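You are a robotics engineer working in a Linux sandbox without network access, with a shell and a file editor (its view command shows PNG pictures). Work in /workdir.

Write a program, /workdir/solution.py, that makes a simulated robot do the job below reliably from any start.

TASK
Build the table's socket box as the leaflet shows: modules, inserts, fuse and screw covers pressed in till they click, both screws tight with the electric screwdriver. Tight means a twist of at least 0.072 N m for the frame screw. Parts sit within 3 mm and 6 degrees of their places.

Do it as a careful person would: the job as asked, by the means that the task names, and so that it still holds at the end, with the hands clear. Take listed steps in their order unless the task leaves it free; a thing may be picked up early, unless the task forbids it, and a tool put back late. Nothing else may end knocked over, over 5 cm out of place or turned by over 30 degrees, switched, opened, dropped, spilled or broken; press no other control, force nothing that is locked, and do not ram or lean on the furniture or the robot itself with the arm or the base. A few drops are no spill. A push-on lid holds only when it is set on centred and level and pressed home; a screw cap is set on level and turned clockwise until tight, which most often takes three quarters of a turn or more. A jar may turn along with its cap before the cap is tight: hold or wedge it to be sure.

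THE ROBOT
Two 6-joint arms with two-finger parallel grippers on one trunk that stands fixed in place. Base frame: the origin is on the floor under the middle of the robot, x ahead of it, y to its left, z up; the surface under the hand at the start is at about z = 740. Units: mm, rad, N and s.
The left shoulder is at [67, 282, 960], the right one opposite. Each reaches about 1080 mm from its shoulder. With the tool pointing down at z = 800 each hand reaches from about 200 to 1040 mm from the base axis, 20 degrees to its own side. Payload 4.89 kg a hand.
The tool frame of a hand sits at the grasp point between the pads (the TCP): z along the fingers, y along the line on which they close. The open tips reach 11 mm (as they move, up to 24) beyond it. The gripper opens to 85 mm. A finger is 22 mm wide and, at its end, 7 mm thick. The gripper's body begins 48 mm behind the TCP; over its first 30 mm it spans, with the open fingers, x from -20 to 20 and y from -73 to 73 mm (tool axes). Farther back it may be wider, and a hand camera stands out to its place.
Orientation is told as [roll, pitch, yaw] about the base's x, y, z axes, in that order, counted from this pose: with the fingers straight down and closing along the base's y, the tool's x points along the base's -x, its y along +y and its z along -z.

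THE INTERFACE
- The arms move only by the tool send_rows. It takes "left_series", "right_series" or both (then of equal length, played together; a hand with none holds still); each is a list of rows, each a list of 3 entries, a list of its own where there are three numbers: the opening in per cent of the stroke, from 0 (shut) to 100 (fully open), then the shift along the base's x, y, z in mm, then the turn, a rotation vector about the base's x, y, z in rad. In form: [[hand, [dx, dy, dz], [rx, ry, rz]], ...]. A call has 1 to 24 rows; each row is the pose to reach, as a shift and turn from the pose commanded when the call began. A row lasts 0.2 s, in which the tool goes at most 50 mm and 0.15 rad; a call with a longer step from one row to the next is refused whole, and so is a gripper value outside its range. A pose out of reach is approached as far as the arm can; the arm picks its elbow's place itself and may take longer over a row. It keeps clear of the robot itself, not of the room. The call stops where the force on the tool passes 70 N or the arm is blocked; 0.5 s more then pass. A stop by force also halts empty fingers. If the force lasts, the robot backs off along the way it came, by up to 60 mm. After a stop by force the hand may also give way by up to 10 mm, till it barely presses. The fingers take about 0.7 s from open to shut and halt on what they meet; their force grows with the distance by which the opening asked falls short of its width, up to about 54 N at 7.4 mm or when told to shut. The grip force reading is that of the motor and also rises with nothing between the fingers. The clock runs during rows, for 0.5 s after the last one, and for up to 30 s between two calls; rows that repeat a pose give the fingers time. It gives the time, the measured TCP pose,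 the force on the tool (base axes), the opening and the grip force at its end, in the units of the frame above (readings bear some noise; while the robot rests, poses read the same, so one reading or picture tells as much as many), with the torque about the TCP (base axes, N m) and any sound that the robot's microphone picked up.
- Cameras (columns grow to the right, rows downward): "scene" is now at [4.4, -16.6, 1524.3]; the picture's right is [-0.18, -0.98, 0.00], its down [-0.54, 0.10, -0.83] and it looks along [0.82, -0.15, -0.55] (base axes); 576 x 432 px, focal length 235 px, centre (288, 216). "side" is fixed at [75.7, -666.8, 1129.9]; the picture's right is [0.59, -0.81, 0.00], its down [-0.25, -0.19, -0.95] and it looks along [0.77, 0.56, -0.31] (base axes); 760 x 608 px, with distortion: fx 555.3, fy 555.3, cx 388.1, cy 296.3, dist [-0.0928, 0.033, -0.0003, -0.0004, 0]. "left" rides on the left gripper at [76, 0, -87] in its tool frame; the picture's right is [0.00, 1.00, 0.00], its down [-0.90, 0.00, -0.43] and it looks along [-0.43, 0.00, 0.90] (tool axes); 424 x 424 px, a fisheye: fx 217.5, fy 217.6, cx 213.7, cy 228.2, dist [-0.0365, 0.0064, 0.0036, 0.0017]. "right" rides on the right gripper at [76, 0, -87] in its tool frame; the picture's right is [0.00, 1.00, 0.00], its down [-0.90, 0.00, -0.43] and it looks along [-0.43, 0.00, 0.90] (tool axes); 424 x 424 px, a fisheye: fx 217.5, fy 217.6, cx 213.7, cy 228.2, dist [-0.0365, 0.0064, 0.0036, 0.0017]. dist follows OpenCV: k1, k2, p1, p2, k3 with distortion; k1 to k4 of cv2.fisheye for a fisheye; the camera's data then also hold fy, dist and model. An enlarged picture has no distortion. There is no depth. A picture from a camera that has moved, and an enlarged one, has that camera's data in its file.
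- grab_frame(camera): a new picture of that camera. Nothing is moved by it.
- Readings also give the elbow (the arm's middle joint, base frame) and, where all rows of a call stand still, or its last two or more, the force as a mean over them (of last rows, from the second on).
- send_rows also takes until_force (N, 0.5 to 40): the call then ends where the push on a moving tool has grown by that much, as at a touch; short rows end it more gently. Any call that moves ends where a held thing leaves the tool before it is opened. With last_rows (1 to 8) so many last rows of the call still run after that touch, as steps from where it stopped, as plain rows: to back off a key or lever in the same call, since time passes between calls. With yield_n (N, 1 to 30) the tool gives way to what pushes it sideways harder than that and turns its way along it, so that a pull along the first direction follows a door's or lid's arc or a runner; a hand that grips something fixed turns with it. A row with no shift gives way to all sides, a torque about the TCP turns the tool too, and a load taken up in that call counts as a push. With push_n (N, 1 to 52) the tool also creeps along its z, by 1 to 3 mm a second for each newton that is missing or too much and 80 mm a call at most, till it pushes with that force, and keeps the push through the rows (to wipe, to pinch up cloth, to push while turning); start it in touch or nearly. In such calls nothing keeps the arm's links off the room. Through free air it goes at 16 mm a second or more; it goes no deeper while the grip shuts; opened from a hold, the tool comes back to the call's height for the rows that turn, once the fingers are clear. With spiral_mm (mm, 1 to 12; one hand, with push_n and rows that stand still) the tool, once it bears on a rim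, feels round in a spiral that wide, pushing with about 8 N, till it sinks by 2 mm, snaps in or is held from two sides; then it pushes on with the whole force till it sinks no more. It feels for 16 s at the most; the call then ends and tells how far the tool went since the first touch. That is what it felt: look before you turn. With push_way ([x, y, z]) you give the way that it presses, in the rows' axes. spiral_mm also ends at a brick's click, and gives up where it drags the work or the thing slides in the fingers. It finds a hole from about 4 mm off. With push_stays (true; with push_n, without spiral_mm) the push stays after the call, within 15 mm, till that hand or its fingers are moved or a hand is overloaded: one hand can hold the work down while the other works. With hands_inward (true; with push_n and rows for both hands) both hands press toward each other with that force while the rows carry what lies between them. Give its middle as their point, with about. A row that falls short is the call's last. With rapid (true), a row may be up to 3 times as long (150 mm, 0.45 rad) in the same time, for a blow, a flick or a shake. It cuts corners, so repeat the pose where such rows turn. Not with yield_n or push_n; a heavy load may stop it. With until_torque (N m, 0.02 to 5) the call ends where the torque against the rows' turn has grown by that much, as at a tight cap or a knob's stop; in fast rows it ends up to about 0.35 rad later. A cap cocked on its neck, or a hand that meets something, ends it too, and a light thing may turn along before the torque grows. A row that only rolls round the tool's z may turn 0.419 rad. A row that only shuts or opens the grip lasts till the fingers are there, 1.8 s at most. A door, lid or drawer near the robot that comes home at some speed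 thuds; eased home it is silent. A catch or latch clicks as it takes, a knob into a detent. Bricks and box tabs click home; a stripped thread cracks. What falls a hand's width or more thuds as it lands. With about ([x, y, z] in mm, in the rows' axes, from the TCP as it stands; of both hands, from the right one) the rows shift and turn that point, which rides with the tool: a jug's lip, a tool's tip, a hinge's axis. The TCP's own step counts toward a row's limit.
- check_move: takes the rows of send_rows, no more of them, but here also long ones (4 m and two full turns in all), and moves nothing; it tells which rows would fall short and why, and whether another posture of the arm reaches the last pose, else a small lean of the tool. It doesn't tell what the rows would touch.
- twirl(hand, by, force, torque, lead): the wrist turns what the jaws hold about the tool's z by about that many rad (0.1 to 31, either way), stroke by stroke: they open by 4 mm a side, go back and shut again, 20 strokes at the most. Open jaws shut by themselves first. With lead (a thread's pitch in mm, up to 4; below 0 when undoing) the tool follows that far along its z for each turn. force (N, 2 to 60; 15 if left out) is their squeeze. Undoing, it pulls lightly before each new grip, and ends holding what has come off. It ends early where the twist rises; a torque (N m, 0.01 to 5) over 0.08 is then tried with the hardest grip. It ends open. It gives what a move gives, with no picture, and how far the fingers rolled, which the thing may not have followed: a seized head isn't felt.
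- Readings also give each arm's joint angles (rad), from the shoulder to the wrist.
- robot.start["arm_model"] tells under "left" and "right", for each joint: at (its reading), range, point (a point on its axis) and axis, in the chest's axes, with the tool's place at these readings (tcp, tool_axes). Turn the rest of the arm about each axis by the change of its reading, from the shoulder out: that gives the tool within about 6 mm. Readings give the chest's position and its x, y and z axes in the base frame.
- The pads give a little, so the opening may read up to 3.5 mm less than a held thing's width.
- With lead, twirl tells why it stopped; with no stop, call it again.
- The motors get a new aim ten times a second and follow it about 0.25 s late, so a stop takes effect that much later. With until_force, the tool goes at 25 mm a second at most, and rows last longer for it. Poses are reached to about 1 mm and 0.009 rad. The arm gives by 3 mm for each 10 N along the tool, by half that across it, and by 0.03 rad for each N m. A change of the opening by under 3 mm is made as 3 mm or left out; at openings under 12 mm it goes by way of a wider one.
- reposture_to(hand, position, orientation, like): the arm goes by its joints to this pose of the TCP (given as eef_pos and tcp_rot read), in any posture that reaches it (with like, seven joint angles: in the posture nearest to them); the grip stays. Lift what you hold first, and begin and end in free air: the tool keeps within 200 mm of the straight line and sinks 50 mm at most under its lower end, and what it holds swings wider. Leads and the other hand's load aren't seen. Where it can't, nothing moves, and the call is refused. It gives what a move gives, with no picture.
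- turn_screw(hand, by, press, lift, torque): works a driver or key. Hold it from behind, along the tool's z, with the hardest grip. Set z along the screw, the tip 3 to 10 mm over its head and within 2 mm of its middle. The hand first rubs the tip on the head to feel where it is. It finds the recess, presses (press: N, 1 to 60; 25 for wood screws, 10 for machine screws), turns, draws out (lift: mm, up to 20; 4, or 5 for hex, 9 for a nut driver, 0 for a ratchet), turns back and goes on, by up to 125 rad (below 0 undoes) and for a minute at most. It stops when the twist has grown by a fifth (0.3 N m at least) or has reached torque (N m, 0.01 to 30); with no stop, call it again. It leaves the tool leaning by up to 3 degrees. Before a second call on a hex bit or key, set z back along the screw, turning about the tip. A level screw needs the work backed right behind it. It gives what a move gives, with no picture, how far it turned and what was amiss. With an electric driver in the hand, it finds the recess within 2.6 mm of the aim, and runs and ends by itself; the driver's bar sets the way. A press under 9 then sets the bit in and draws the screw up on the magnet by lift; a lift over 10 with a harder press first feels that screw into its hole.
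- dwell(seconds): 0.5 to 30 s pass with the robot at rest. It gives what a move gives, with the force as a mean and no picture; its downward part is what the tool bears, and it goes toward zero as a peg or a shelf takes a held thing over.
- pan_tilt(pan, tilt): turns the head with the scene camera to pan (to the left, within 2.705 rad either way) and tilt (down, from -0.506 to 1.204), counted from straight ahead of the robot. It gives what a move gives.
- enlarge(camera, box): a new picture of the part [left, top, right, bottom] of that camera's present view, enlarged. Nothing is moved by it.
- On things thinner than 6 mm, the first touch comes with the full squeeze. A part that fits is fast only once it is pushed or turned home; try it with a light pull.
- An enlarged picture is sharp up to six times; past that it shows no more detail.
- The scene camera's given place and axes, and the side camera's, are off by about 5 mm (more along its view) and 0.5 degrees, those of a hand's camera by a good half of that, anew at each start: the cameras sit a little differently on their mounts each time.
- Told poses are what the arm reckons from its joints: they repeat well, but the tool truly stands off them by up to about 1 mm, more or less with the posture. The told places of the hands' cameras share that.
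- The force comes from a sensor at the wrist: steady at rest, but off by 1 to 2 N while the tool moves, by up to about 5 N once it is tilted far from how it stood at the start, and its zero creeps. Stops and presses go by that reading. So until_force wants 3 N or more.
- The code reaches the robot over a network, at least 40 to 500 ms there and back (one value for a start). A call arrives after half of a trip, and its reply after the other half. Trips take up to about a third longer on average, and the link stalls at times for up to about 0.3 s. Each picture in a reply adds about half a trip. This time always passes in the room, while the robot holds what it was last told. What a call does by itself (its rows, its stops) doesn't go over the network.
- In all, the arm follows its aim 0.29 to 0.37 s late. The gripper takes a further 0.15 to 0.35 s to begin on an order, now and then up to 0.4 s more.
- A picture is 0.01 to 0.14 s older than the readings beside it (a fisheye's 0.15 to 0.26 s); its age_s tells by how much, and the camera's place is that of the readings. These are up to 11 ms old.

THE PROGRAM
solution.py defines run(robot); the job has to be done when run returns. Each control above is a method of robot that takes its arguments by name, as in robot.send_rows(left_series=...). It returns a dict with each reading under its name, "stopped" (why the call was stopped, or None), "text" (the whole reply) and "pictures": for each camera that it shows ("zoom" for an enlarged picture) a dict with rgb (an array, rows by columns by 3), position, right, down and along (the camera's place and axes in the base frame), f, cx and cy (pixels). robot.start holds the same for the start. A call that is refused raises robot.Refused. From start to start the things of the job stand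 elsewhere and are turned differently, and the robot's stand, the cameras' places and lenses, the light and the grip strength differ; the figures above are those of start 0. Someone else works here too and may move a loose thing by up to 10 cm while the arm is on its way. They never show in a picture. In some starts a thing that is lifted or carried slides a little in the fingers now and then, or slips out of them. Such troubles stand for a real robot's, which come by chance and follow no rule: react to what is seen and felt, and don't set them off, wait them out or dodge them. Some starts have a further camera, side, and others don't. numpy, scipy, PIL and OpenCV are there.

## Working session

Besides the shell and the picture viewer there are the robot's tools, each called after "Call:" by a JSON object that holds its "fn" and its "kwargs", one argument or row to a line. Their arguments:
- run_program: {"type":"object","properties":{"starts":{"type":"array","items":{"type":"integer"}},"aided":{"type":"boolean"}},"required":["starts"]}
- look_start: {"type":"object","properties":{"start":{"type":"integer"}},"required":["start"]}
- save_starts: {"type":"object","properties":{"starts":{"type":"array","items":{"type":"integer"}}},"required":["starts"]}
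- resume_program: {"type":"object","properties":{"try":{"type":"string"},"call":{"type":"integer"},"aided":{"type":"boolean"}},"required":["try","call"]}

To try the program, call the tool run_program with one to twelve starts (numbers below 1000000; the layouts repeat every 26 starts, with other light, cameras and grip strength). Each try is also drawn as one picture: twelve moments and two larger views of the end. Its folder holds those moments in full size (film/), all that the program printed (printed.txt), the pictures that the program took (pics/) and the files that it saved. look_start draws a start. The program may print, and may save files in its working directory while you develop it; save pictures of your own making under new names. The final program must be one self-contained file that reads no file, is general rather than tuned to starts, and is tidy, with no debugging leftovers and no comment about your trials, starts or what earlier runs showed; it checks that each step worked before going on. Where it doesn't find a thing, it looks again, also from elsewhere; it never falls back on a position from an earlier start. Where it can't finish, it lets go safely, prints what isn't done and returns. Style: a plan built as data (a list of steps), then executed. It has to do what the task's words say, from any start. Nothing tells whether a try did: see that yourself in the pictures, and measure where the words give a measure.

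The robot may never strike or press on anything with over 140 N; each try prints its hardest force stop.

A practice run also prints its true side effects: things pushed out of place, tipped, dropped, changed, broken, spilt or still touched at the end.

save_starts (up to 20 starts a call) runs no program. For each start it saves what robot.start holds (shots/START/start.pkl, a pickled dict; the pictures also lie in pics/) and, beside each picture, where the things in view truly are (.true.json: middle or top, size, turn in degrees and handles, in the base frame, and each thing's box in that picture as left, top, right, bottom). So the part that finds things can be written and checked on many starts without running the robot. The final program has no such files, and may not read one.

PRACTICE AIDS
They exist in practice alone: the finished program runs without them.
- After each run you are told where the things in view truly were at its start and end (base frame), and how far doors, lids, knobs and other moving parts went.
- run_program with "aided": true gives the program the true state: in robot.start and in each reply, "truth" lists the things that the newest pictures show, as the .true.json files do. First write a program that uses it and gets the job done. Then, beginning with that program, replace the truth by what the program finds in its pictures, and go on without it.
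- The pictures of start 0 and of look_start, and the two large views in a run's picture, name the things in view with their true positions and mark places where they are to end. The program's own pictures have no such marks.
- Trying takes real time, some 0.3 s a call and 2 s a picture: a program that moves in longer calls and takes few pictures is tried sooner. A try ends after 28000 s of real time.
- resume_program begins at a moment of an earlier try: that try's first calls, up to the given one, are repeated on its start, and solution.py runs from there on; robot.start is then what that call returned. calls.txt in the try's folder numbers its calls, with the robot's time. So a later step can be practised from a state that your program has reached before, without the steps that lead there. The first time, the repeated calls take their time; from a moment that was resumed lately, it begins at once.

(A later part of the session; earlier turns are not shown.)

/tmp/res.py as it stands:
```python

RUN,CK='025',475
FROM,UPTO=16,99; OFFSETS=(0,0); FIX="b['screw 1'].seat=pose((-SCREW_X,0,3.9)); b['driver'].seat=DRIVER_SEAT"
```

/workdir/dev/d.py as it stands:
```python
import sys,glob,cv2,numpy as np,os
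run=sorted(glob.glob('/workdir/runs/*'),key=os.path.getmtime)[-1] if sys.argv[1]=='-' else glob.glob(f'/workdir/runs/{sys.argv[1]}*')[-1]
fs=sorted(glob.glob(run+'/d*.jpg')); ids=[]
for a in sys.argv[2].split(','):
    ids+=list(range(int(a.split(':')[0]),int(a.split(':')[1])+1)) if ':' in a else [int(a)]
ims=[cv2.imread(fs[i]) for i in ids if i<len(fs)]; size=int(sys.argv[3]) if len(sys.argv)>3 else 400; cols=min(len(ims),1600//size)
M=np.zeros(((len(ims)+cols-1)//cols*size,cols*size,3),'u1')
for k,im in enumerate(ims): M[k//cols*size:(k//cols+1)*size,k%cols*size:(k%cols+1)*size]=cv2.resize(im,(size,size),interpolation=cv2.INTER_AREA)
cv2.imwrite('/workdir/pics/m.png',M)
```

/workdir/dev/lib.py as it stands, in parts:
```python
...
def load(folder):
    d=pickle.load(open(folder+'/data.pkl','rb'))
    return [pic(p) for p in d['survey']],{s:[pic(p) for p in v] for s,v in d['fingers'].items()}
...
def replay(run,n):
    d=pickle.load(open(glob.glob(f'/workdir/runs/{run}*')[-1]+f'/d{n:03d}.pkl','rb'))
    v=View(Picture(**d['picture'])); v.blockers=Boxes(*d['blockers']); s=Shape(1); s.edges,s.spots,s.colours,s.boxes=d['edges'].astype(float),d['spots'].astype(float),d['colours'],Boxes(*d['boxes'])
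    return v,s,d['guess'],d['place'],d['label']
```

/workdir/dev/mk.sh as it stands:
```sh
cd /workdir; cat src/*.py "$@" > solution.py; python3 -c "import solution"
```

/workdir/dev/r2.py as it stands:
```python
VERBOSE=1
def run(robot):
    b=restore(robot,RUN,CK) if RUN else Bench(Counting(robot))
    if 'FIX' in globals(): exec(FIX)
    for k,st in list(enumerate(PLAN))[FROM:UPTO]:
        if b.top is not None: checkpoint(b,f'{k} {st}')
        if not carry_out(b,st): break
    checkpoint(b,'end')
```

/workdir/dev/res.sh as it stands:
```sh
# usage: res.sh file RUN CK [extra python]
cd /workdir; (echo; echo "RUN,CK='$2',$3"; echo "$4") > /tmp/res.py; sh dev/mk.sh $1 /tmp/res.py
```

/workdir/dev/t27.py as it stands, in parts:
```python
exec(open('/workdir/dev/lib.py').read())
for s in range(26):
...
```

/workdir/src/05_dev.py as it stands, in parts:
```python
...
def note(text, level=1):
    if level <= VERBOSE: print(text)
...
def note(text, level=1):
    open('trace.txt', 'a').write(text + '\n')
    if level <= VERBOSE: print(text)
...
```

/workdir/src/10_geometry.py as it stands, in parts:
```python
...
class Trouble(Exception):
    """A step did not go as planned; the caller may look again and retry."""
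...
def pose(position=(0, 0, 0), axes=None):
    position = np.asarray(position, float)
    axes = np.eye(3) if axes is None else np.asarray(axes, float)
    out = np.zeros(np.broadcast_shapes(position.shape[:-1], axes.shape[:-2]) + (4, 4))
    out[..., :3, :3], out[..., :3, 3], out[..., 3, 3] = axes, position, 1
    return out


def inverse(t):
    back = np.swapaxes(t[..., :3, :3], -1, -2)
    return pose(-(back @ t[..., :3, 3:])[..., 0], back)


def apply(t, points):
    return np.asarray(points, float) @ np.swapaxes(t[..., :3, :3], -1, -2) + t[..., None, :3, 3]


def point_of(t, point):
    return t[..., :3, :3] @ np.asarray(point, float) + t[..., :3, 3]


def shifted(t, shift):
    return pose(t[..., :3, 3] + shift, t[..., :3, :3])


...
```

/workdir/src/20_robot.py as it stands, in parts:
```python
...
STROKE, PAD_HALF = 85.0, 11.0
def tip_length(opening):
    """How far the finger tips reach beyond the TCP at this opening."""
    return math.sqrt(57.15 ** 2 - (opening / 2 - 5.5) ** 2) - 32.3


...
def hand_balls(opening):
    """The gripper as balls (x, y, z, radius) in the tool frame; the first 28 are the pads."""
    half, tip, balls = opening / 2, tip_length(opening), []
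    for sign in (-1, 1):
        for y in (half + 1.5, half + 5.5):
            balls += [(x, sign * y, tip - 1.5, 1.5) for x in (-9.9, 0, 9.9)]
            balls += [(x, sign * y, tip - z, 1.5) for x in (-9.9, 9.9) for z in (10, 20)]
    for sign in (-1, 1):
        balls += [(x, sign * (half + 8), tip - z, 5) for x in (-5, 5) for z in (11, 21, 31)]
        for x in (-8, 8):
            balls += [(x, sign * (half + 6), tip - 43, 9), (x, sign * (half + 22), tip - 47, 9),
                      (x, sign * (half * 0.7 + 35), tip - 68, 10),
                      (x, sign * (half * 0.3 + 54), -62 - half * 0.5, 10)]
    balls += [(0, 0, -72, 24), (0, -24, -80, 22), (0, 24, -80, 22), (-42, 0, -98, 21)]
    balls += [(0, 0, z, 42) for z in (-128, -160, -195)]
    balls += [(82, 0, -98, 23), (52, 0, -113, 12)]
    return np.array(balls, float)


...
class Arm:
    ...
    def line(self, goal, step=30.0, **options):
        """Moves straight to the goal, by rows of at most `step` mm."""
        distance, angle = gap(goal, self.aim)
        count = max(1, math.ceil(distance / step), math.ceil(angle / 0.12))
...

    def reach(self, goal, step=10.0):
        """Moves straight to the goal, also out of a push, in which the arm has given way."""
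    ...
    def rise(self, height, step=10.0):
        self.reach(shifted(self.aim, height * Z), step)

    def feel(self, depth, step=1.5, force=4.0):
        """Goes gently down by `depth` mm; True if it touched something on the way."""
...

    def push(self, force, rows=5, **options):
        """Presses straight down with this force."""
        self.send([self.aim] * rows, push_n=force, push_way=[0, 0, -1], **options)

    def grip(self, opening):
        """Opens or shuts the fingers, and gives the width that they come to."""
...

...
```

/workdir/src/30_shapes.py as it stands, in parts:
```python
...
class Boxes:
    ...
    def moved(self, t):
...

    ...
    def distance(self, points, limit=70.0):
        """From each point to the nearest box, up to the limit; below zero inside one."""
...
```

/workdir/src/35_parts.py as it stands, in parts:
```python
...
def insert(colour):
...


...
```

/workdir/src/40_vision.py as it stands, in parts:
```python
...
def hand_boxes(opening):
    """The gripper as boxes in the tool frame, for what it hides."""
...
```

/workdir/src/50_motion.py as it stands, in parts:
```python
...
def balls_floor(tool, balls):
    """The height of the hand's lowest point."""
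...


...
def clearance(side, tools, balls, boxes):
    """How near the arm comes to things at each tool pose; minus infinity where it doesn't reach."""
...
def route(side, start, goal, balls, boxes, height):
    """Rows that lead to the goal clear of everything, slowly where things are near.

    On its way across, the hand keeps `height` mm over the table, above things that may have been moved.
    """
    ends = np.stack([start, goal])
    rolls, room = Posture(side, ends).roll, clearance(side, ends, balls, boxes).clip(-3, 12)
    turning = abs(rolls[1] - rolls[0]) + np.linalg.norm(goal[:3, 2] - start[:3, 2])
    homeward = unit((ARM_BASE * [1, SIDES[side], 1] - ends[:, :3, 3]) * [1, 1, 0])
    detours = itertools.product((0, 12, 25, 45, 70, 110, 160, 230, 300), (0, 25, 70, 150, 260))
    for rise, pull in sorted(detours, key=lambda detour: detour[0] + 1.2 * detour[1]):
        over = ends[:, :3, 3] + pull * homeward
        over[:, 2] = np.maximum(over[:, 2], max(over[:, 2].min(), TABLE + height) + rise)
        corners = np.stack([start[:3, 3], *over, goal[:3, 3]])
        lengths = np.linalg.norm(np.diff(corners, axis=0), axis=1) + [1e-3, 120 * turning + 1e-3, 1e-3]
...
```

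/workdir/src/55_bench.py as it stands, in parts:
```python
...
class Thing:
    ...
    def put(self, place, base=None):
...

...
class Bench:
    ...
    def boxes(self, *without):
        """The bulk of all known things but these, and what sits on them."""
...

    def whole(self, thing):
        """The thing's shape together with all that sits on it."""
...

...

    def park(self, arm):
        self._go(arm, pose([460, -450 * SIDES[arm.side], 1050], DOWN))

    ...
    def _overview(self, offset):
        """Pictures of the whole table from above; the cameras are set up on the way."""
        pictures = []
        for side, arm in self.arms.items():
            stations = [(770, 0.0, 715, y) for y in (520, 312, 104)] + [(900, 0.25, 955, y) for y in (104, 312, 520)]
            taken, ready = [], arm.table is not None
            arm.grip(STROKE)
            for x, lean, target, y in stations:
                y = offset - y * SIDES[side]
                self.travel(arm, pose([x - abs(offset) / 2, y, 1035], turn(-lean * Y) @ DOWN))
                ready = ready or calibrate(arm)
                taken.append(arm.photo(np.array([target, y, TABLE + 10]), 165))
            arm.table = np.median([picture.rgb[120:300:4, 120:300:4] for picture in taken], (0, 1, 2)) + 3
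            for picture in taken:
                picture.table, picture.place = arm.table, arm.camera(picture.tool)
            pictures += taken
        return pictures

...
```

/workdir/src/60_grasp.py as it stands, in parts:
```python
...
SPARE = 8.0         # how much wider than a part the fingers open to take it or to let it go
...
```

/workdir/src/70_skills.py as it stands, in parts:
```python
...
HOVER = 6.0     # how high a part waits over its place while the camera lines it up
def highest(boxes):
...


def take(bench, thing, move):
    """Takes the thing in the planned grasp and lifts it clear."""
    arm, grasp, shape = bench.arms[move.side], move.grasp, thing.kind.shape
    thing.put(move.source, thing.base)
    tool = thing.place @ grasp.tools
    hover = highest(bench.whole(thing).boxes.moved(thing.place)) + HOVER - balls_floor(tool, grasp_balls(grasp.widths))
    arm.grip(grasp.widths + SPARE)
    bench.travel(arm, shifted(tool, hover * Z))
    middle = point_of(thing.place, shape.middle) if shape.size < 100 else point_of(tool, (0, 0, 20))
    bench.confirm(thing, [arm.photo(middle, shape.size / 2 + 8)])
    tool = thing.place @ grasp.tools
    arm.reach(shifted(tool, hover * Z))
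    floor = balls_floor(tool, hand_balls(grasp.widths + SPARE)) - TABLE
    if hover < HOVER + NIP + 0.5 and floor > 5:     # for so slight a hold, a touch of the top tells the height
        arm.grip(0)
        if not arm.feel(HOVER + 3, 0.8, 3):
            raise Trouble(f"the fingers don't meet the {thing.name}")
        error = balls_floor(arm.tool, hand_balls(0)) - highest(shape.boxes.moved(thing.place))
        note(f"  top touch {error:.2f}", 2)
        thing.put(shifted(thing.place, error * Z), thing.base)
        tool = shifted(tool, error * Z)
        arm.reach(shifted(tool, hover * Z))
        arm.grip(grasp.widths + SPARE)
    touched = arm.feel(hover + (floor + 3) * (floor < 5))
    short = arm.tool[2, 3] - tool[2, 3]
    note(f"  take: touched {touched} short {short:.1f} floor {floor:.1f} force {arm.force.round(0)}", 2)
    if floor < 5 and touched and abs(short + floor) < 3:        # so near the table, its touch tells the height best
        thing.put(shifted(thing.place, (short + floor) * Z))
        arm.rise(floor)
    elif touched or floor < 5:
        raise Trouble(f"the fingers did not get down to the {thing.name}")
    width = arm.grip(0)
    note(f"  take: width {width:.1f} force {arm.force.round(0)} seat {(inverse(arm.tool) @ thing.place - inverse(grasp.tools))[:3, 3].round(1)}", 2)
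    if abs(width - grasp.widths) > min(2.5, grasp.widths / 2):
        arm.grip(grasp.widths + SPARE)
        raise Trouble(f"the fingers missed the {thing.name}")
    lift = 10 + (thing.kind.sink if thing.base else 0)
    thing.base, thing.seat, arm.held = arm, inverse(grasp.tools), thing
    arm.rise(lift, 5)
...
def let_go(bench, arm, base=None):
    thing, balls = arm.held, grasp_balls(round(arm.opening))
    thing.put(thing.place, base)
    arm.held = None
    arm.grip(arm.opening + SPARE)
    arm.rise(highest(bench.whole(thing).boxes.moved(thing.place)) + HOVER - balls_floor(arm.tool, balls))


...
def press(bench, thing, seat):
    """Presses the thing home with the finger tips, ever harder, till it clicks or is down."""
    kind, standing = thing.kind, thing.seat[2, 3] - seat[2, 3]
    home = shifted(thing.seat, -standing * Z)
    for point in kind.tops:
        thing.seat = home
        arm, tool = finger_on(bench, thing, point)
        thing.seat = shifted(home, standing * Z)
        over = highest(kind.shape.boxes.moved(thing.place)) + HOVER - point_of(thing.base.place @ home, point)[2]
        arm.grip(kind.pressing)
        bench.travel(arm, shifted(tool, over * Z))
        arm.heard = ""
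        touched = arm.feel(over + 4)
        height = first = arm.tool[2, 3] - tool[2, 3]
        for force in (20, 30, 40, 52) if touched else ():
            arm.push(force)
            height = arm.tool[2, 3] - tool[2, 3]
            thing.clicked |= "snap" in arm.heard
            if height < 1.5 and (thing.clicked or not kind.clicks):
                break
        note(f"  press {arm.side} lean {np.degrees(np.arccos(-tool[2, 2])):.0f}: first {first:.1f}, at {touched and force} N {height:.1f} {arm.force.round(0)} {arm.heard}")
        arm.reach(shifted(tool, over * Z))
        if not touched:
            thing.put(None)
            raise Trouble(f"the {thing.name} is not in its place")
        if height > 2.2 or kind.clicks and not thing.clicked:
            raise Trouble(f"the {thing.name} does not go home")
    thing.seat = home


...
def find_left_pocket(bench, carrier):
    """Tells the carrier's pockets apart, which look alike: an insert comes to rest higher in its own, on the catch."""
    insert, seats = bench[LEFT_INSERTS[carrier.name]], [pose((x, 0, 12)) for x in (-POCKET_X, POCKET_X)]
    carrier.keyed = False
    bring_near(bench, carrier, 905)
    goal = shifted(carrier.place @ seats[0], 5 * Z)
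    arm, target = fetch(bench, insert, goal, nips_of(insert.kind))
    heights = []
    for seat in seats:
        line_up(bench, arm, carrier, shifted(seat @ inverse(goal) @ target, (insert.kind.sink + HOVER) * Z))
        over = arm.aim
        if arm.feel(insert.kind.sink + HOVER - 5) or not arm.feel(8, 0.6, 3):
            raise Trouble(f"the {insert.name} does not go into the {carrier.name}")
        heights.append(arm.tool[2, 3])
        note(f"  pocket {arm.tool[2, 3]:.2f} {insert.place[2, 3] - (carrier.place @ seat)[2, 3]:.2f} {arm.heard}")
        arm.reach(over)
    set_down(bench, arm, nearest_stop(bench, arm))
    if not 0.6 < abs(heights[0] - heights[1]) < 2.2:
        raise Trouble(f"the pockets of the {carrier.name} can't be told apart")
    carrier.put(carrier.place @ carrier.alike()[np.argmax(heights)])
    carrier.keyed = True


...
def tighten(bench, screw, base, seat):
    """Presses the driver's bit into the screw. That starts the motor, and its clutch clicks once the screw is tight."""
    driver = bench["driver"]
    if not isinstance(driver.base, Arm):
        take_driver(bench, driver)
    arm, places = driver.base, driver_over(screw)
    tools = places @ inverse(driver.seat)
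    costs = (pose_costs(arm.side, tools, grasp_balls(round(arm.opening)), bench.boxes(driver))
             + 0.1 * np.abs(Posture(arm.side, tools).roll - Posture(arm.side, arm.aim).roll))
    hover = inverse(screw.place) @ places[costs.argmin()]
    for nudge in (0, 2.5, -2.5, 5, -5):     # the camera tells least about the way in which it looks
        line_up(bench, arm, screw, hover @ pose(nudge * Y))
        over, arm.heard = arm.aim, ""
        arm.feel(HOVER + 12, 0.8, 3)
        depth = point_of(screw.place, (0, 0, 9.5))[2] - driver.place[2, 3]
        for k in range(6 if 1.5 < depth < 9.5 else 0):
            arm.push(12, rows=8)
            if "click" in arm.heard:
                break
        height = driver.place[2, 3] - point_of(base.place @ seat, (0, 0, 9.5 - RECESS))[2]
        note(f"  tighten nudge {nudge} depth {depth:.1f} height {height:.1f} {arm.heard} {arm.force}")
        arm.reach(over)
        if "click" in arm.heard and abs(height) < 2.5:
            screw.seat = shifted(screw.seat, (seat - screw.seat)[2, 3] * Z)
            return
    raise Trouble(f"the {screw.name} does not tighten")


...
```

View /workdir/pics/m.png

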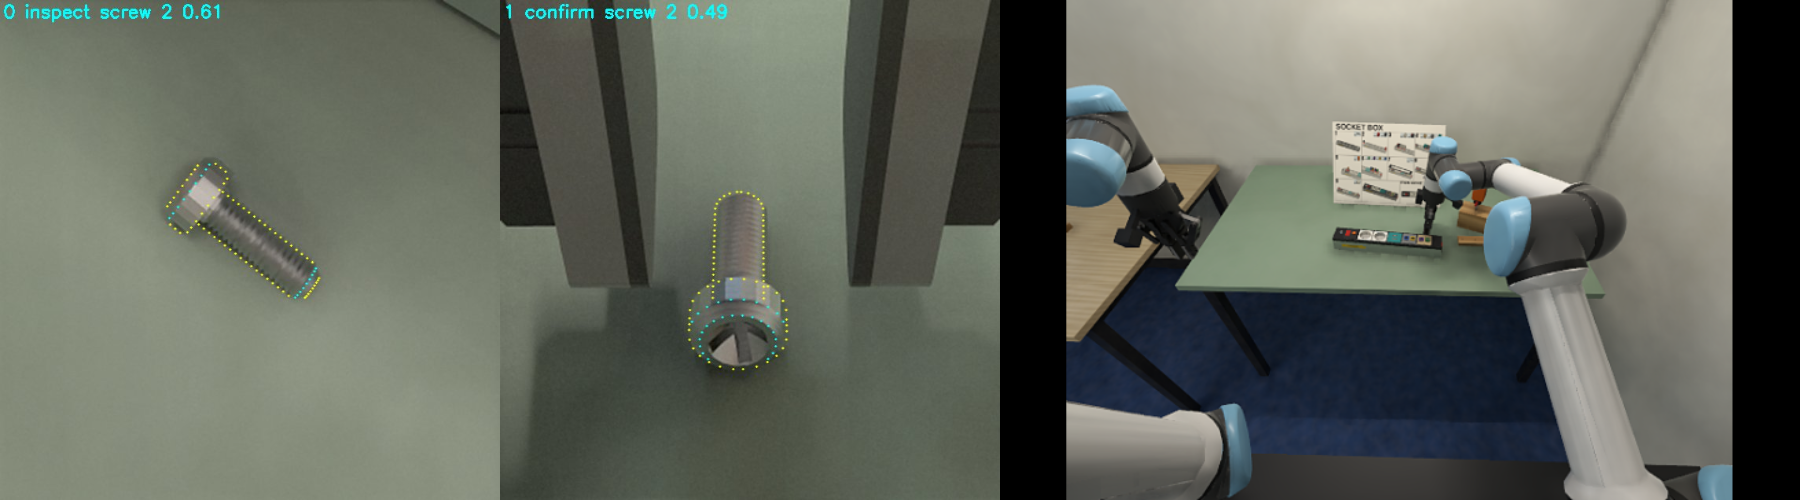

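```bash
cd /workdir && for r in 021 022 023 024 025 026 027 028; do [ -f runs/${r}_start6/trace.txt ] && grep -B1 "take: touched True" runs/${r}_start6/trace.txt | grep -v '^--' | sed -e 's/stopped in row \([0-9]*\).*/row \1/' -e 's/{.*}//' | paste - - | cut -c1-200; done; grep -n "stopped" runs/033_start6/calls.txt | head -3; tail -12 runs/033_start6/calls.txt | cut -c1-400
```

```text
      l n16 d[  0.    0.  -21.4] at [ 705.  -269.9  761.4] err [ 0.19 -0.48  2.78] [-0.  2. -2.] F[ 3. -0.  0.] w20.1  row 16	  take: touched True short -2.5 floor 2.3 force [ 3. -0.  0.]
      r n17 d[  0.    0.  -23.4] at [ 674.3 -364.6  761.5] err [-0.62  0.13  2.8 ] [-1. -1.  2.] F[-1. -1.  2.] w24.8  row 17	  take: touched True short -1.2 floor 0.9 force [-1. -1.  2.]
      l n17 d[  0.    0.  -23.5] at [648.5  19.7 761.4] err [-0.03 -0.13  3.07] [ 3. -0.  1.] F[ 1. -0.  1.] w24.8  row 17	  take: touched True short -2.6 floor 2.6 force [ 1. -0.  1.]
      r n17 d[  0.   0. -23.] at [ 754.5 -372.3  766. ] err [-0.16 -0.23  2.79] [-0. -2. -4.] F[-1.  0.  1.] w24.8  row 17	  take: touched True short -2.6 floor 2.3 force [-1.  0.  1.]
      r n18 d[  0.    0.  -24.7] at [ 762.8 -381.9  761.1] err [ 0.85 -0.43  2.44] [7. 8. 3.] F[-2. -2.  1.] w24.8  row 18	  take: touched True short -1.8 floor 1.3 force [-2. -2.  1.]
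      r n18 d[  0.    0.  -24.9] at [ 763.1 -381.3  761.2] err [ 0.97 -0.07  2.44] [5. 6. 6.] F[-2. -1.  1.] w24.8  row 18	  take: touched True short -1.9 floor 1.5 force [-2. -1.  1.]
      r n15 d[  0.   0. -20.] at [684.  49. 764.] err [-0.32  0.07  2.05] [ 5. -2. -1.] F[ 0.  0. -0.] w12.9  row 15	  take: touched True short -2.2 floor 1.3 force [ 0.  0. -0.]
      r n16 d[  0.    0.  -21.6] at [702.5 105.4 757.8] err [0.7  0.23 2.28] [0. 2. 3.] F[-1.  1.  0.] w64.4  row 16	  take: touched True short -3.6 floor 2.9 force [-1.  1.  0.]
      l n14 d[  0.    0.  -18.5] at [642.3 -93.6 763.6] err [0.34 0.45 2.75] [-3. -1.  1.] F[ 3. -1. -1.] w16.8  row 14	  take: touched True short -1.7 floor 1.4 force [ 3. -1. -1.]
      r n13 d[  0.   0. -17.] at [855.7 -72.3 765.8] err [ 0.83 -0.35  2.75] [-2.  2. -3.] F[ 1.  1. -0.] w16.8  row 13	  take: touched True short -0.4 floor 0.1 force [ 1.  1. -0.]
      l n14 d[  0.    0.  -18.1] at [731.6  -8.  765.2] err [ 0.27 -0.2   2.54] [ 0.  2. -1.] F[ 1. -0.  0.] w16.8  row 14	  take: touched True short -3.7 floor 3.3 force [ 1. -0.  0.]
      r n18 d[  0.    0.  -24.5] at [ 762.4 -381.6  761.3] err [ 0.51 -0.13  2.67] [1. 6. 3.] F[-1. -2.  1.] w24.8  row 18	  take: touched True short -1.4 floor 1.1 force [-1. -2.  1.]
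      r n17 d[  0.    0.  -23.4] at [ 755.1 -372.8  766. ] err [ 0.   -0.24  2.54] [ 2.  2. -2.] F[-1. -0.  1.] w24.8  row 17	  take: touched True short -3.0 floor 2.6 force [-1. -0.  1.]
478 942.3 s enlarge
479 946.7 s send_rows
480 951.6 s send_rows
481 953.5 s send_rows
482 957.4 s send_rows
483 960.6 s send_rows
484 960.7 s enlarge
485 962.3 s send_rows
486 965.3 s send_rows
487 966.8 s send_rows
488 967.9 s send_rows
489 970.1 s send_rows
```

```bash
cd /workdir && cat > dev/ed.py <<'EOF'
def sub(p,a,b,n=1):
    p='/workdir/src/'+[f for f in __import__('os').listdir('/workdir/src') if f.startswith(p)][0]
    s=open(p).read(); assert a in s,(p,a); assert n==0 or s.count(a)==1,('many',p,a); open(p,'w').write(s.replace(a,b))
EOF
python3 - <<'EOF'
exec(open('/workdir/dev/ed.py').read())
sub('20','''    def push(self''','''    def touch(self, depth, step=1.5, force=3.0):
        """The tool's height where it meets something within `depth` mm, felt till that repeats; else None."""
        goal, lowest = shifted(self.aim, -depth * Z), np.inf
        while not self.line(goal, step, until_force=force):
            if self.tool[2, 3] > lowest - 0.5:
                return min(lowest, self.tool[2, 3])
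            lowest, step = self.tool[2, 3], 0.6
        return None

    def push(self''')
sub('50','clearance(side, ends, balls, boxes).clip(-3, 12)','clearance(side, ends, balls, boxes).clip((-40, -3), 12)')
sub('55','''    def park(self, arm):''','''    def spread(self, arm, opening):
        """Opens or shuts the empty hand, where there is room for that."""
        balls = np.vstack([hand_balls(round(arm.opening)), hand_balls(opening)])
        if abs(arm.opening - opening) > 1:
            if clearance(arm.side, arm.aim[None], balls, self.boxes())[0] < 3:
                self.park(arm)
            arm.grip(opening)

    def park(self, arm):''')
sub('55','''            arm.grip(STROKE)
''','''            self.spread(arm, STROKE)
''')
sub('70','''    arm.grip(grasp.widths + SPARE)
    bench.travel''','''    bench.spread(arm, grasp.widths + SPARE)
    bench.travel''')
sub('70','arm.grip(kind.pressing)','bench.spread(arm, kind.pressing)')
sub('70','''        if not arm.feel(HOVER + 3, 0.8, 3):
            raise Trouble(f"the fingers don't meet the {thing.name}")
        error = balls_floor(arm.tool, hand_balls(0)) - highest(shape.boxes.moved(thing.place))
''','''        met = arm.touch(HOVER + 3, 0.8)
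        if met is None:
            raise Trouble(f"the fingers don't meet the {thing.name}")
        error = met - tip_length(0) - highest(shape.boxes.moved(thing.place))
''')
sub('70','''    touched = arm.feel(hover + (floor + 3) * (floor < 5))
    short = arm.tool[2, 3] - tool[2, 3]
    note(f"  take: touched {touched} short {short:.1f} floor {floor:.1f} force {arm.force.round(0)}", 2)
    if floor < 5 and touched and abs(short + floor) < 3:        # so near the table, its touch tells the height best
        thing.put(shifted(thing.place, (short + floor) * Z))
        arm.rise(floor)
    elif touched or floor < 5:
''','''    met = arm.touch(hover + (floor + 3) * (floor < 5), force=4)
    note(f"  take: touched {met and round(met + floor - tool[2, 3], 1)} floor {floor:.1f} force {arm.force.round(0)}", 2)
    if floor < 5 and met and abs(met + floor - tool[2, 3]) < 3:     # so near the table, its touch tells the height best
        thing.put(shifted(thing.place, (met + floor - tool[2, 3]) * Z))
        arm.reach(thing.place @ grasp.tools)
    elif met or floor < 5:
''')
sub('70','''    arm.rise(highest(bench.whole(thing).boxes.moved(thing.place)) + HOVER - balls_floor(arm.tool, balls))''','''    arm.rise(highest(bench.whole(thing).boxes.moved(thing.place)) + 2 * HOVER - balls_floor(arm.tool, balls))''')
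sub('70','''        if arm.feel(insert.kind.sink + HOVER - 5) or not arm.feel(8, 0.6, 3):
            raise Trouble(f"the {insert.name} does not go into the {carrier.name}")
        heights.append(arm.tool[2, 3])
        note(f"  pocket {arm.tool[2, 3]:.2f}''','''        heights.append(None if arm.touch(insert.kind.sink + HOVER - 5) else arm.touch(8, 0.6))
        if heights[-1] is None:
            raise Trouble(f"the {insert.name} does not go into the {carrier.name}")
        note(f"  pocket {heights[-1]:.2f}''')
sub('70','''        arm.feel(HOVER + 12, 0.8, 3)
''','''        arm.touch(HOVER + 12, 0.8)
''')
EOF
sh dev/res.sh dev/r2.py 025 475 "FROM,UPTO=16,99; OFFSETS=(0,0); FIX=\"b['screw 1'].seat=pose((-SCREW_X,0,3.9)); b['driver'].seat=DRIVER_SEAT\""
```

```text
(no output)
```

Call:
{"fn": "resume_program", "kwargs": {
  "try": "runs/025_start6",
  "call": 475,
  "aided": true
}}

```text
start 6: the program ran to its end; ended at 1050 s after 58 calls; force stops 0; side effects: tbox frame is still touched; picture: runs/034_start6/film.png
truly, at the start (base frame, mm): socket box housing middle [796.0, 59.0, 760.0], turned -94.0 degrees; power inlet middle [922.0, -59.0, 753.0], turned 177.0 degrees; cable grommet middle [709.0, -197.0, 753.0], turned -30.0 degrees; trim frame middle [710.0, 50.0, 745.0], turned -90.0 degrees; switch module middle [854.0, 348.0, 763.0], turned -163.0 degrees; mains module middle [669.0, 453.0, 762.0], turned 22.0 degrees; mains module middle [919.0, 504.0, 762.0], turned -17.0 degrees; charger module middle [888.0, 236.0, 762.0], turned 167.0 degrees; grey jack carrier middle [756.0, 309.0, 762.0], turned 27.0 degrees; beige jack carrier middle [751.0, 417.0, 762.0], turned -163.0 degrees; blue network insert middle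 [657.0, -360.0, 747.0], turned 164.0 degrees; yellow network insert middle [653.0, 29.0, 747.0], turned 171.0 degrees; purple video insert middle [746.0, -362.0, 747.0], turned 128.0 degrees; green audio insert middle [909.0, -5.0, 747.0], turned -148.0 degrees; fuse carrier middle [729.0, -267.0, 746.0], turned 6.0 degrees; frame screw middle [655.0, -110.0, 744.0], turned -58.0 degrees
truly, at the end (base frame, mm): socket box housing middle [796.0, 59.0, 760.0], turned -93.0 degrees; power inlet middle [806.0, 232.0, 767.0], turned 87.0 degrees; cable grommet middle [785.0, -114.0, 767.0], turned -94.0 degrees; trim frame middle [796.0, 59.0, 785.0], turned -94.0 degrees; switch module middle [803.0, 181.0, 771.0], turned -93.0 degrees; mains module middle [800.0, 133.0, 770.0], turned -94.0 degrees; mains module middle [797.0, 84.0, 770.0], turned -94.0 degrees; charger module middle [794.0, 35.0, 770.0], turned 86.0 degrees; grey jack carrier middle [791.0, -14.0, 770.0], turned -94.0 degrees; beige jack carrier middle [788.0, -63.0, 770.0], turned 87.0 degrees; blue network insert middle [792.0, -4.0, 782.0], turned -94.0 degrees; yellow network insert middle [791.0, -25.0, 782.0], turned 86.0 degrees; purple video insert middle [789.0, -53.0, 782.0], turned -93.0 degrees; green audio insert middle [788.0, -74.0, 782.0], turned -93.0 degrees; fuse carrier middle [803.0, 170.0, 784.0], turned -168.0 degrees; frame screw middle [805.0, 214.0, 789.0], turned 122.0 degrees
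screw 2: r w9 -6>-6 c3.9 via [ 878. -120.] z0
  #1 confirm screw 2 0.45 [-1.4 -1.6  0.1]
put in the screw 2: the fingers missed the screw 2
screw 2: r w9 -21>60 c2.4
put in the screw 2: the fingers did not get down to the screw 2
```

```bash
cd /workdir && cut -c1-210 runs/034_start6/trace.txt | sed -n '9,20p;48,70p'; python3 dev/d.py 034 0:3 400
```

```text
      r n15 d[ 387.2  368.1 -215.3] at [848.2 -83.1 835.6] err [ 0.92 -1.21  0.87] [-1. -2. -5.] F[-1.  1. -1.] w16.8   
      r n4 d[  8.4   8.3 -53.8] at [855.9 -74.  781.4] err [ 0.11 -0.19  0.36] [-2.  2.  0.] F[-0.  0. -1.] w16.8 {'until_force': 9}  
  #1 confirm screw 2 0.45 [-1.4 -1.6  0.1]
      r n2 d[-1.4 -1.6 -0. ] at [854.9 -75.  781.1] err [ 0.51  0.44 -0.  ] [-2.  2. -3.] F[-1.  1. -0.] w16.8   
      r n14 d[  0.    0.  -18.4] at [855.  -75.1 768.4] err [0.53 0.26 5.72] [-1.  4. -2.] F[0. 1. 0.] w16.5 {'until_force': 4} stopped in row 12 (right hand): the force on the tool changed by as much as was as
      r n11 d[-0.5 -0.3 -5.7] at [855.2 -75.1 768.6] err [0.73 0.26 5.92] [-0. -5. -1.] F[-0.  1.  0.] w16.5 {'until_force': 4} stopped in row 7 (right hand): the force on the tool changed by as much as was ask
  take: touched 2.7 floor 1.8 force [-0.  1.  0.]
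      r n2 d[-0.8 -0.3  1.6] at [853.9 -75.3 770.1] err [-0.49  0.14 -0.07] [-2.  3.  8.] F[-1.  1. -0.] w16.8   
      r n1 d[0. 0. 0.] at [854.  -75.9 772.4] err [-0.14 -0.53  2.27] [-2.  1.  4.] F[-1. -1.  3.] w0.0   
  take: width 0.0 force [-1. -1.  3.] seat [-0.3 -0.4  2.3]
      r n1 d[0. 0. 0.] at [853.9 -75.9 772.6] err [-0.2  -0.35  1.71] [-0.  1.  3.] F[-0.  1. -1.] w16.8   
      r n4 d[ 0.  0. 30.] at [853.9 -75.6 800.2] err [-0.15  0.03 -1.12] [-0.  1.  2.] F[-1.  0. -1.] w16.8   
  #3 confirm screw 2 0.59 [-0.9 -1.3 -0.2]
      r n2 d[-0.5 -1.2 -0.2] at [855.8 -84.6 782.1] err [-0.16 -0.04  0.09] [ 4.  1. -4.] F[-2.  0. -2.] w16.8   
      r n14 d[  0.    0.  -18.2] at [856.8 -84.7 770.3] err [ 0.87 -0.13  6.52] [ 1.  3. -2.] F[-1.  0. -0.] w16.8 {'until_force': 4} stopped in row 11 (right hand): the force on the tool changed by as much as 
      r n12 d[-0.9  0.1 -6.5] at [856.6 -84.7 770.5] err [ 0.67 -0.13  6.72] [ 1.  3. -2.] F[-1.  0. -0.] w16.8 {'until_force': 4} stopped in row 5 (right hand): the force on the tool changed by as much as was 
  take: touched 3.5 floor 0.4 force [-1.  0. -0.]
ck 533 end
```

View /workdir/pics/m.png

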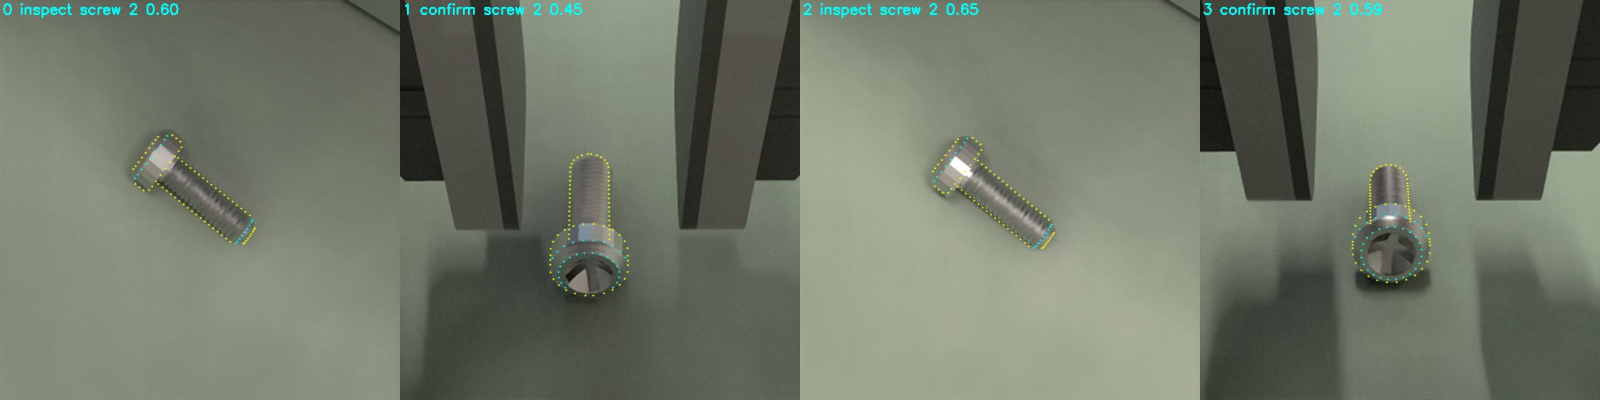

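```bash
cd /workdir && cat > dev/t28.py <<'EOF'
exec(open('/workdir/dev/lib.py').read())
st=pickle.load(open('/workdir/runs/034_start6/ck533.pkl','rb')); H=st['things']['housing'][1]; F=H@st['things']['frame'][1]
edge=np.array([point_of(F,(x,y,5.5)) for y in (-28,28) for x in np.arange(-179,180,1.)])
for n,pos in ((1,(855.1,-75.1,768.4)),(3,(856.7,-84.7,770.3))):
    v,*_=replay('034',n); T=pose(pos,v.picture.tool[:3,:3]); L=apply(inverse(T),edge); B=hand_balls(17)
    d=np.linalg.norm(L[:,None]-B[:,:3],axis=2)-B[:,3]; i,j=np.unravel_index(d.argmin(),d.shape)
    print(T[:3,:3].round(2).tolist(),d.min(),L[i],B[j]); print(L[i-15:i+16:5].round(1).tolist())
    print('box',hand_boxes(17).distance(L).min())
EOF
python3 dev/t28.py; python3 - <<'EOF'
import cv2,glob,numpy as np
ims=[cv2.imread(f) for f in ['/workdir/runs/025_start6/d020.jpg','/workdir/runs/025_start6/d029.jpg']]
a=cv2.imread('/workdir/shots/6/pics/000_right.png'); b=cv2.imread('/workdir/shots/6/pics/000_side.png'); 
f=lambda i:cv2.resize((255*(i/255)**0.55).astype('u1'),(int(600*i.shape[1]/i.shape[0]),600),interpolation=cv2.INTER_CUBIC)
cv2.imwrite('/workdir/pics/m.png',np.hstack([f(ims[0]),f(a[::-1,::-1]),f(b)]))
EOF
```

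```text
[[-0.11, -0.99, 0.01], [-0.99, 0.12, 0.1], [-0.1, 0.0, -0.99]] 2.2663231676469184 [  8.37  41.54 -24.47] [  8.    30.5  -22.23   9.  ]
[[-6.5, 42.2, -22.9], [-1.6, 42.0, -23.4], [3.4, 41.8, -23.9], [8.4, 41.5, -24.5], [13.3, 41.3, -25.0], [18.3, 41.1, -25.5], [23.3, 40.9, -26.1]]
box 2.550028984889423
[[-0.12, -0.99, 0.04], [-0.92, 0.13, 0.36], [-0.36, 0.0, -0.93]] 4.446083334770586 [  7.13  43.38 -25.98] [  8.    30.5  -22.23   9.  ]
[[-6.8, 44.3, -20.5], [-2.1, 44.0, -22.3], [2.5, 43.7, -24.1], [7.1, 43.4, -26.0], [11.8, 43.1, -27.8], [16.4, 42.8, -29.7], [21.1, 42.5, -31.5]]
box 0.5107887352608382
```

View /workdir/pics/m.png

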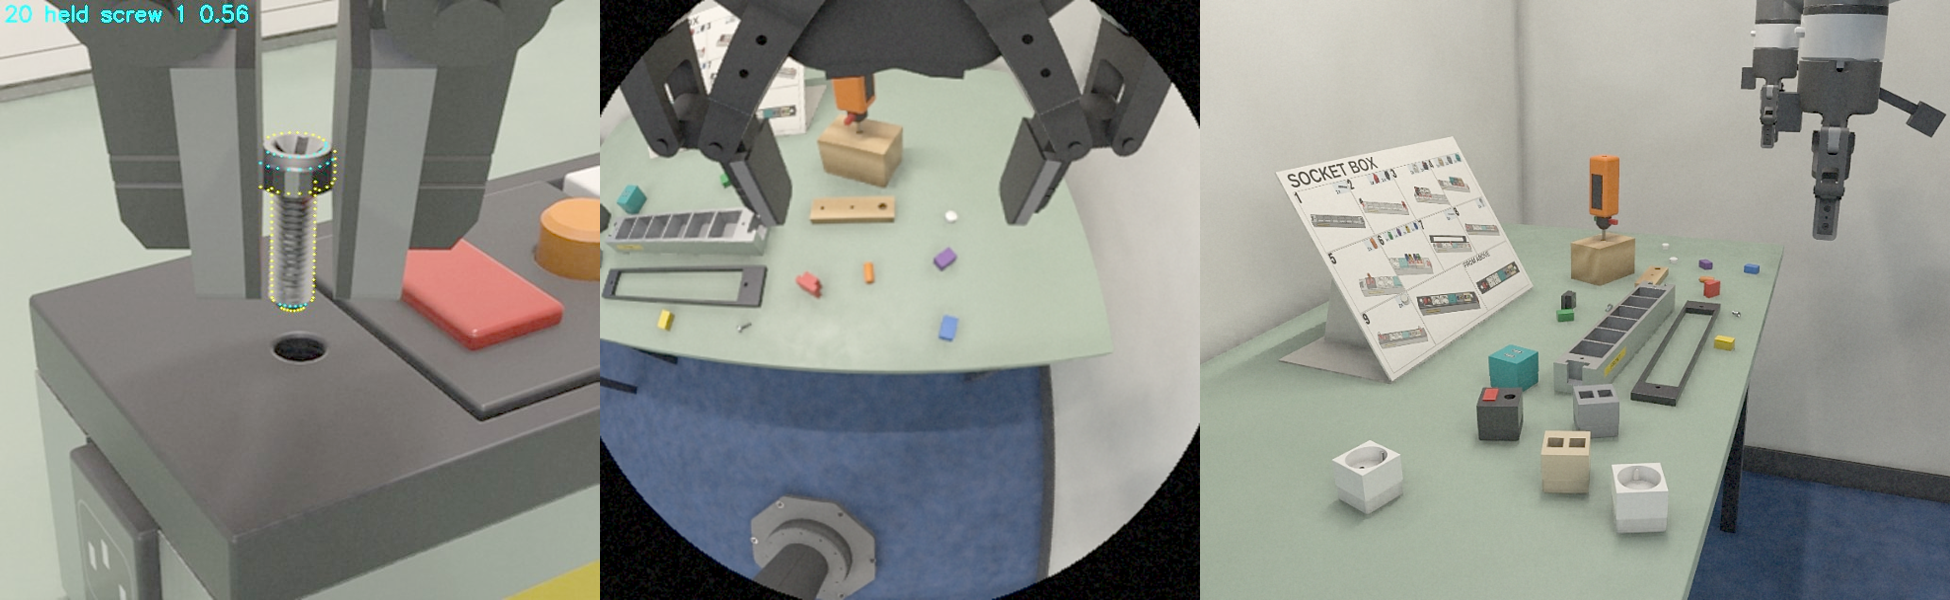

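```bash
cd /workdir && python3 - <<'EOF'
exec(open('/workdir/dev/ed.py').read())
sub('20','''    for sign in (-1, 1):
        balls += [(x, sign * (half + 8), tip - z, 5) for x in (-5, 5) for z in (11, 21, 31)]
        for x in (-8, 8):
            balls += [(x, sign * (half + 6), tip - 43, 9), (x, sign * (half + 22), tip - 47, 9),
                      (x, sign * (half * 0.7 + 35), tip - 68, 10),
                      (x, sign * (half * 0.3 + 54), -62 - half * 0.5, 10)]
''','''    crank = 0.56 - math.asin((half - 5.5) / 57.15)
    coupler = np.linspace((half + 25.5, tip - 51), (30.6 + 31.8 * math.cos(crank), 31.8 * math.sin(crank) - 83.3), 5)
    for sign in (-1, 1):
        balls += [(x, sign * (half + 8), tip - z, 5) for x in (-5, 5) for z in (11, 21, 31)]
        balls += [(x, sign * (half + 7.5), tip - 44.5, 8) for x in (-13, 0, 13)]
        balls += [(x, sign * y, z, 10) for x in (-7, 7) for y, z in coupler]
''')
sub('70','abs(met + floor - tool[2, 3]) < 3:     #','abs(met + floor - tool[2, 3]) < 2:     #')
EOF
python3 dev/t28.py | grep -v '^\[\[-6'; sh dev/res.sh dev/r2.py 025 475 "FROM,UPTO=16,99; OFFSETS=(0,0); FIX=\"b['screw 1'].seat=pose((-SCREW_X,0,3.9)); b['driver'].seat=DRIVER_SEAT\""
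```

```text
[[-0.11, -0.99, 0.01], [-0.99, 0.12, 0.1], [-0.1, 0.0, -0.99]] -2.1828801308806547 [  7.38  41.58 -24.36] [  7.    34.   -26.23  10.  ]
[[-7.5, 42.3, -22.7], [-2.6, 42.0, -23.3], [2.4, 41.8, -23.8], [7.4, 41.6, -24.4], [12.3, 41.4, -24.9], [17.3, 41.1, -25.4], [22.3, 40.9, -26.0]]
box 2.550028984889423
[[-0.12, -0.99, 0.04], [-0.92, 0.13, 0.36], [-0.36, 0.0, -0.93]] -0.6153886706759728 [  8.06  43.32 -26.35] [  7.    34.   -26.23  10.  ]
[[-5.9, 44.2, -20.8], [-1.2, 43.9, -22.7], [3.4, 43.6, -24.5], [8.1, 43.3, -26.3], [12.7, 43.0, -28.2], [17.3, 42.7, -30.0], [22.0, 42.4, -31.9]]
box 0.5107887352608382
```

Call:
{"fn": "resume_program", "kwargs": {
  "try": "runs/025_start6",
  "call": 475,
  "aided": true
}}

```text
start 6: the program ran to its end; ended at 1055 s after 61 calls; force stops 0; side effects: none; picture: runs/035_start6/film.png
truly, at the start (base frame, mm): socket box housing middle [796.0, 59.0, 760.0], turned -94.0 degrees; power inlet middle [922.0, -59.0, 753.0], turned 177.0 degrees; cable grommet middle [709.0, -197.0, 753.0], turned -30.0 degrees; trim frame middle [710.0, 50.0, 745.0], turned -90.0 degrees; switch module middle [854.0, 348.0, 763.0], turned -163.0 degrees; mains module middle [669.0, 453.0, 762.0], turned 22.0 degrees; mains module middle [919.0, 504.0, 762.0], turned -17.0 degrees; charger module middle [888.0, 236.0, 762.0], turned 167.0 degrees; grey jack carrier middle [756.0, 309.0, 762.0], turned 27.0 degrees; beige jack carrier middle [751.0, 417.0, 762.0], turned -163.0 degrees; blue network insert middle [657.0, -360.0, 747.0], turned 164.0 degrees; yellow network insert middle [653.0, 29.0, 747.0], turned 171.0 degrees; purple video insert middle [746.0, -362.0, 747.0], turned 128.0 degrees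; green audio insert middle [909.0, -5.0, 747.0], turned -148.0 degrees; fuse carrier middle [729.0, -267.0, 746.0], turned 6.0 degrees; frame screw middle [655.0, -110.0, 744.0], turned -58.0 degrees
truly, at the end (base frame, mm): socket box housing middle [796.0, 59.0, 760.0], turned -93.0 degrees; power inlet middle [806.0, 232.0, 767.0], turned 87.0 degrees; trim frame middle [796.0, 59.0, 785.0], turned -94.0 degrees; switch module middle [803.0, 181.0, 771.0], turned -93.0 degrees; mains module middle [800.0, 133.0, 770.0], turned -94.0 degrees; mains module middle [797.0, 84.0, 770.0], turned -94.0 degrees; charger module middle [794.0, 35.0, 770.0], turned 86.0 degrees; grey jack carrier middle [791.0, -14.0, 770.0], turned -94.0 degrees; beige jack carrier middle [788.0, -63.0, 770.0], turned 87.0 degrees; blue network insert middle [792.0, -4.0, 782.0], turned -94.0 degrees; yellow network insert middle [791.0, -25.0, 782.0], turned 86.0 degrees; purple video insert middle [789.0, -53.0, 782.0], turned -93.0 degrees; green audio insert middle [788.0, -74.0, 782.0], turned -93.0 degrees; fuse carrier middle [803.0, 170.0, 784.0], turned -168.0 degrees; frame screw middle [805.0, 214.0, 789.0], turned 122.0 degrees; frame screw middle [858.0, -53.0, 743.0], turned 22.0 degrees
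screw 2: r w20 0>0 c5.7 via [ 878. -120.] z0
put in the screw 2: the fingers missed the screw 2
screw 2: r w20 0>0 c5.7 via [ 734. -200.] z0
put in the screw 2: the fingers missed the screw 2
```

```bash
cd /workdir && cut -c1-200 runs/035_start6/trace.txt | grep -B6 -A2 "take: width"; python3 dev/d.py 035 0:3 400
```

```text
      r n2 d[-2.  -0.1 -0.5] at [854.6 -68.2 779.4] err [ 0.13  0.15 -0.09] [-2. -4. -1.] F[-0.  1. -1.] w27.1   
      r n14 d[  0.    0.  -18.1] at [854.8 -68.4 763.5] err [ 0.31 -0.07  2.16] [ 0. -2.  1.] F[-0.  0. -0.] w27.1 {'until_force': 4} stopped in row 14 (right hand): the force on the tool changed by a
      r n5 d[-0.3  0.1 -2.2] at [854.7 -68.4 763.5] err [ 0.21 -0.07  2.16] [ 0. -2.  1.] F[-0.  0. -0.] w27.1 {'until_force': 4} stopped in row 5 (right hand): the force on the tool changed by as muc
  take: touched -0.9 floor 2.2 force [-0.  0. -0.]
      r n2 d[-0.2  0.   2.2] at [854.8 -68.4 765.7] err [ 0.33 -0.05  0.04] [-2. -3.  0.] F[-1.  1. -1.] w27.1   
      r n1 d[0. 0. 0.] at [855.7 -69.4 769.3] err [ 1.06 -1.02  3.62] [-1. -1. -1.] F[ 0. -2.  6.] w4.0   
  take: width 4.0 force [ 0. -2.  6.] seat [1.5 0.9 3.6]
      r n1 d[0. 0. 0.] at [855.5 -69.3 769.3] err [-0.2  0.1  0. ] [0. 0. 0.] F[-0.  0. -1.] w28.1   
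      r n4 d[ 0.  0. 30.] at [854.2 -68.  795.5] err [-1.4   1.35 -3.8 ] [0. 0. 0.] F[-0.  0. -1.] w28.1   
--
      r n2 d[-1.9 -0.3 -0.3] at [855.9 -61.7 780.2] err [0.18 0.55 0.57] [-1.  4. -2.] F[-1.  1. -1.] w27.1   
      r n14 d[  0.    0.  -18.4] at [855.7 -61.8 763.4] err [-0.05  0.36  2.05] [-1.  3. -2.] F[-1.  0. -0.] w27.1 {'until_force': 4} stopped in row 14 (right hand): the force on the tool changed by a
      r n5 d[ 0.  -0.4 -2.1] at [855.7 -61.8 763.4] err [-0.05  0.36  2.05] [-1.  3. -2.] F[-1.  0.  0.] w27.1 {'until_force': 4} stopped in row 5 (right hand): the force on the tool changed by as muc
  take: touched -0.9 floor 2.4 force [-1.  0.  0.]
      r n2 d[ 0.  -0.4  2.4] at [855.8 -62.  765.4] err [ 0.08  0.25 -0.45] [-1.  4. -2.] F[-1.  0. -1.] w27.1   
      r n1 d[0. 0. 0.] at [856.3 -61.5 770.3] err [0.54 0.62 4.68] [  1. -11.  -1.] F[-2.  0.  7.] w4.0   
  take: width 4.0 force [-2.  0.  7.] seat [ 0.7 -0.9  4.4]
      r n1 d[0. 0. 0.] at [856.3 -61.5 770.3] err [0. 0. 0.] [-1.  4. -0.] F[-1.  1. -1.] w28.1   
ck 536 end
```

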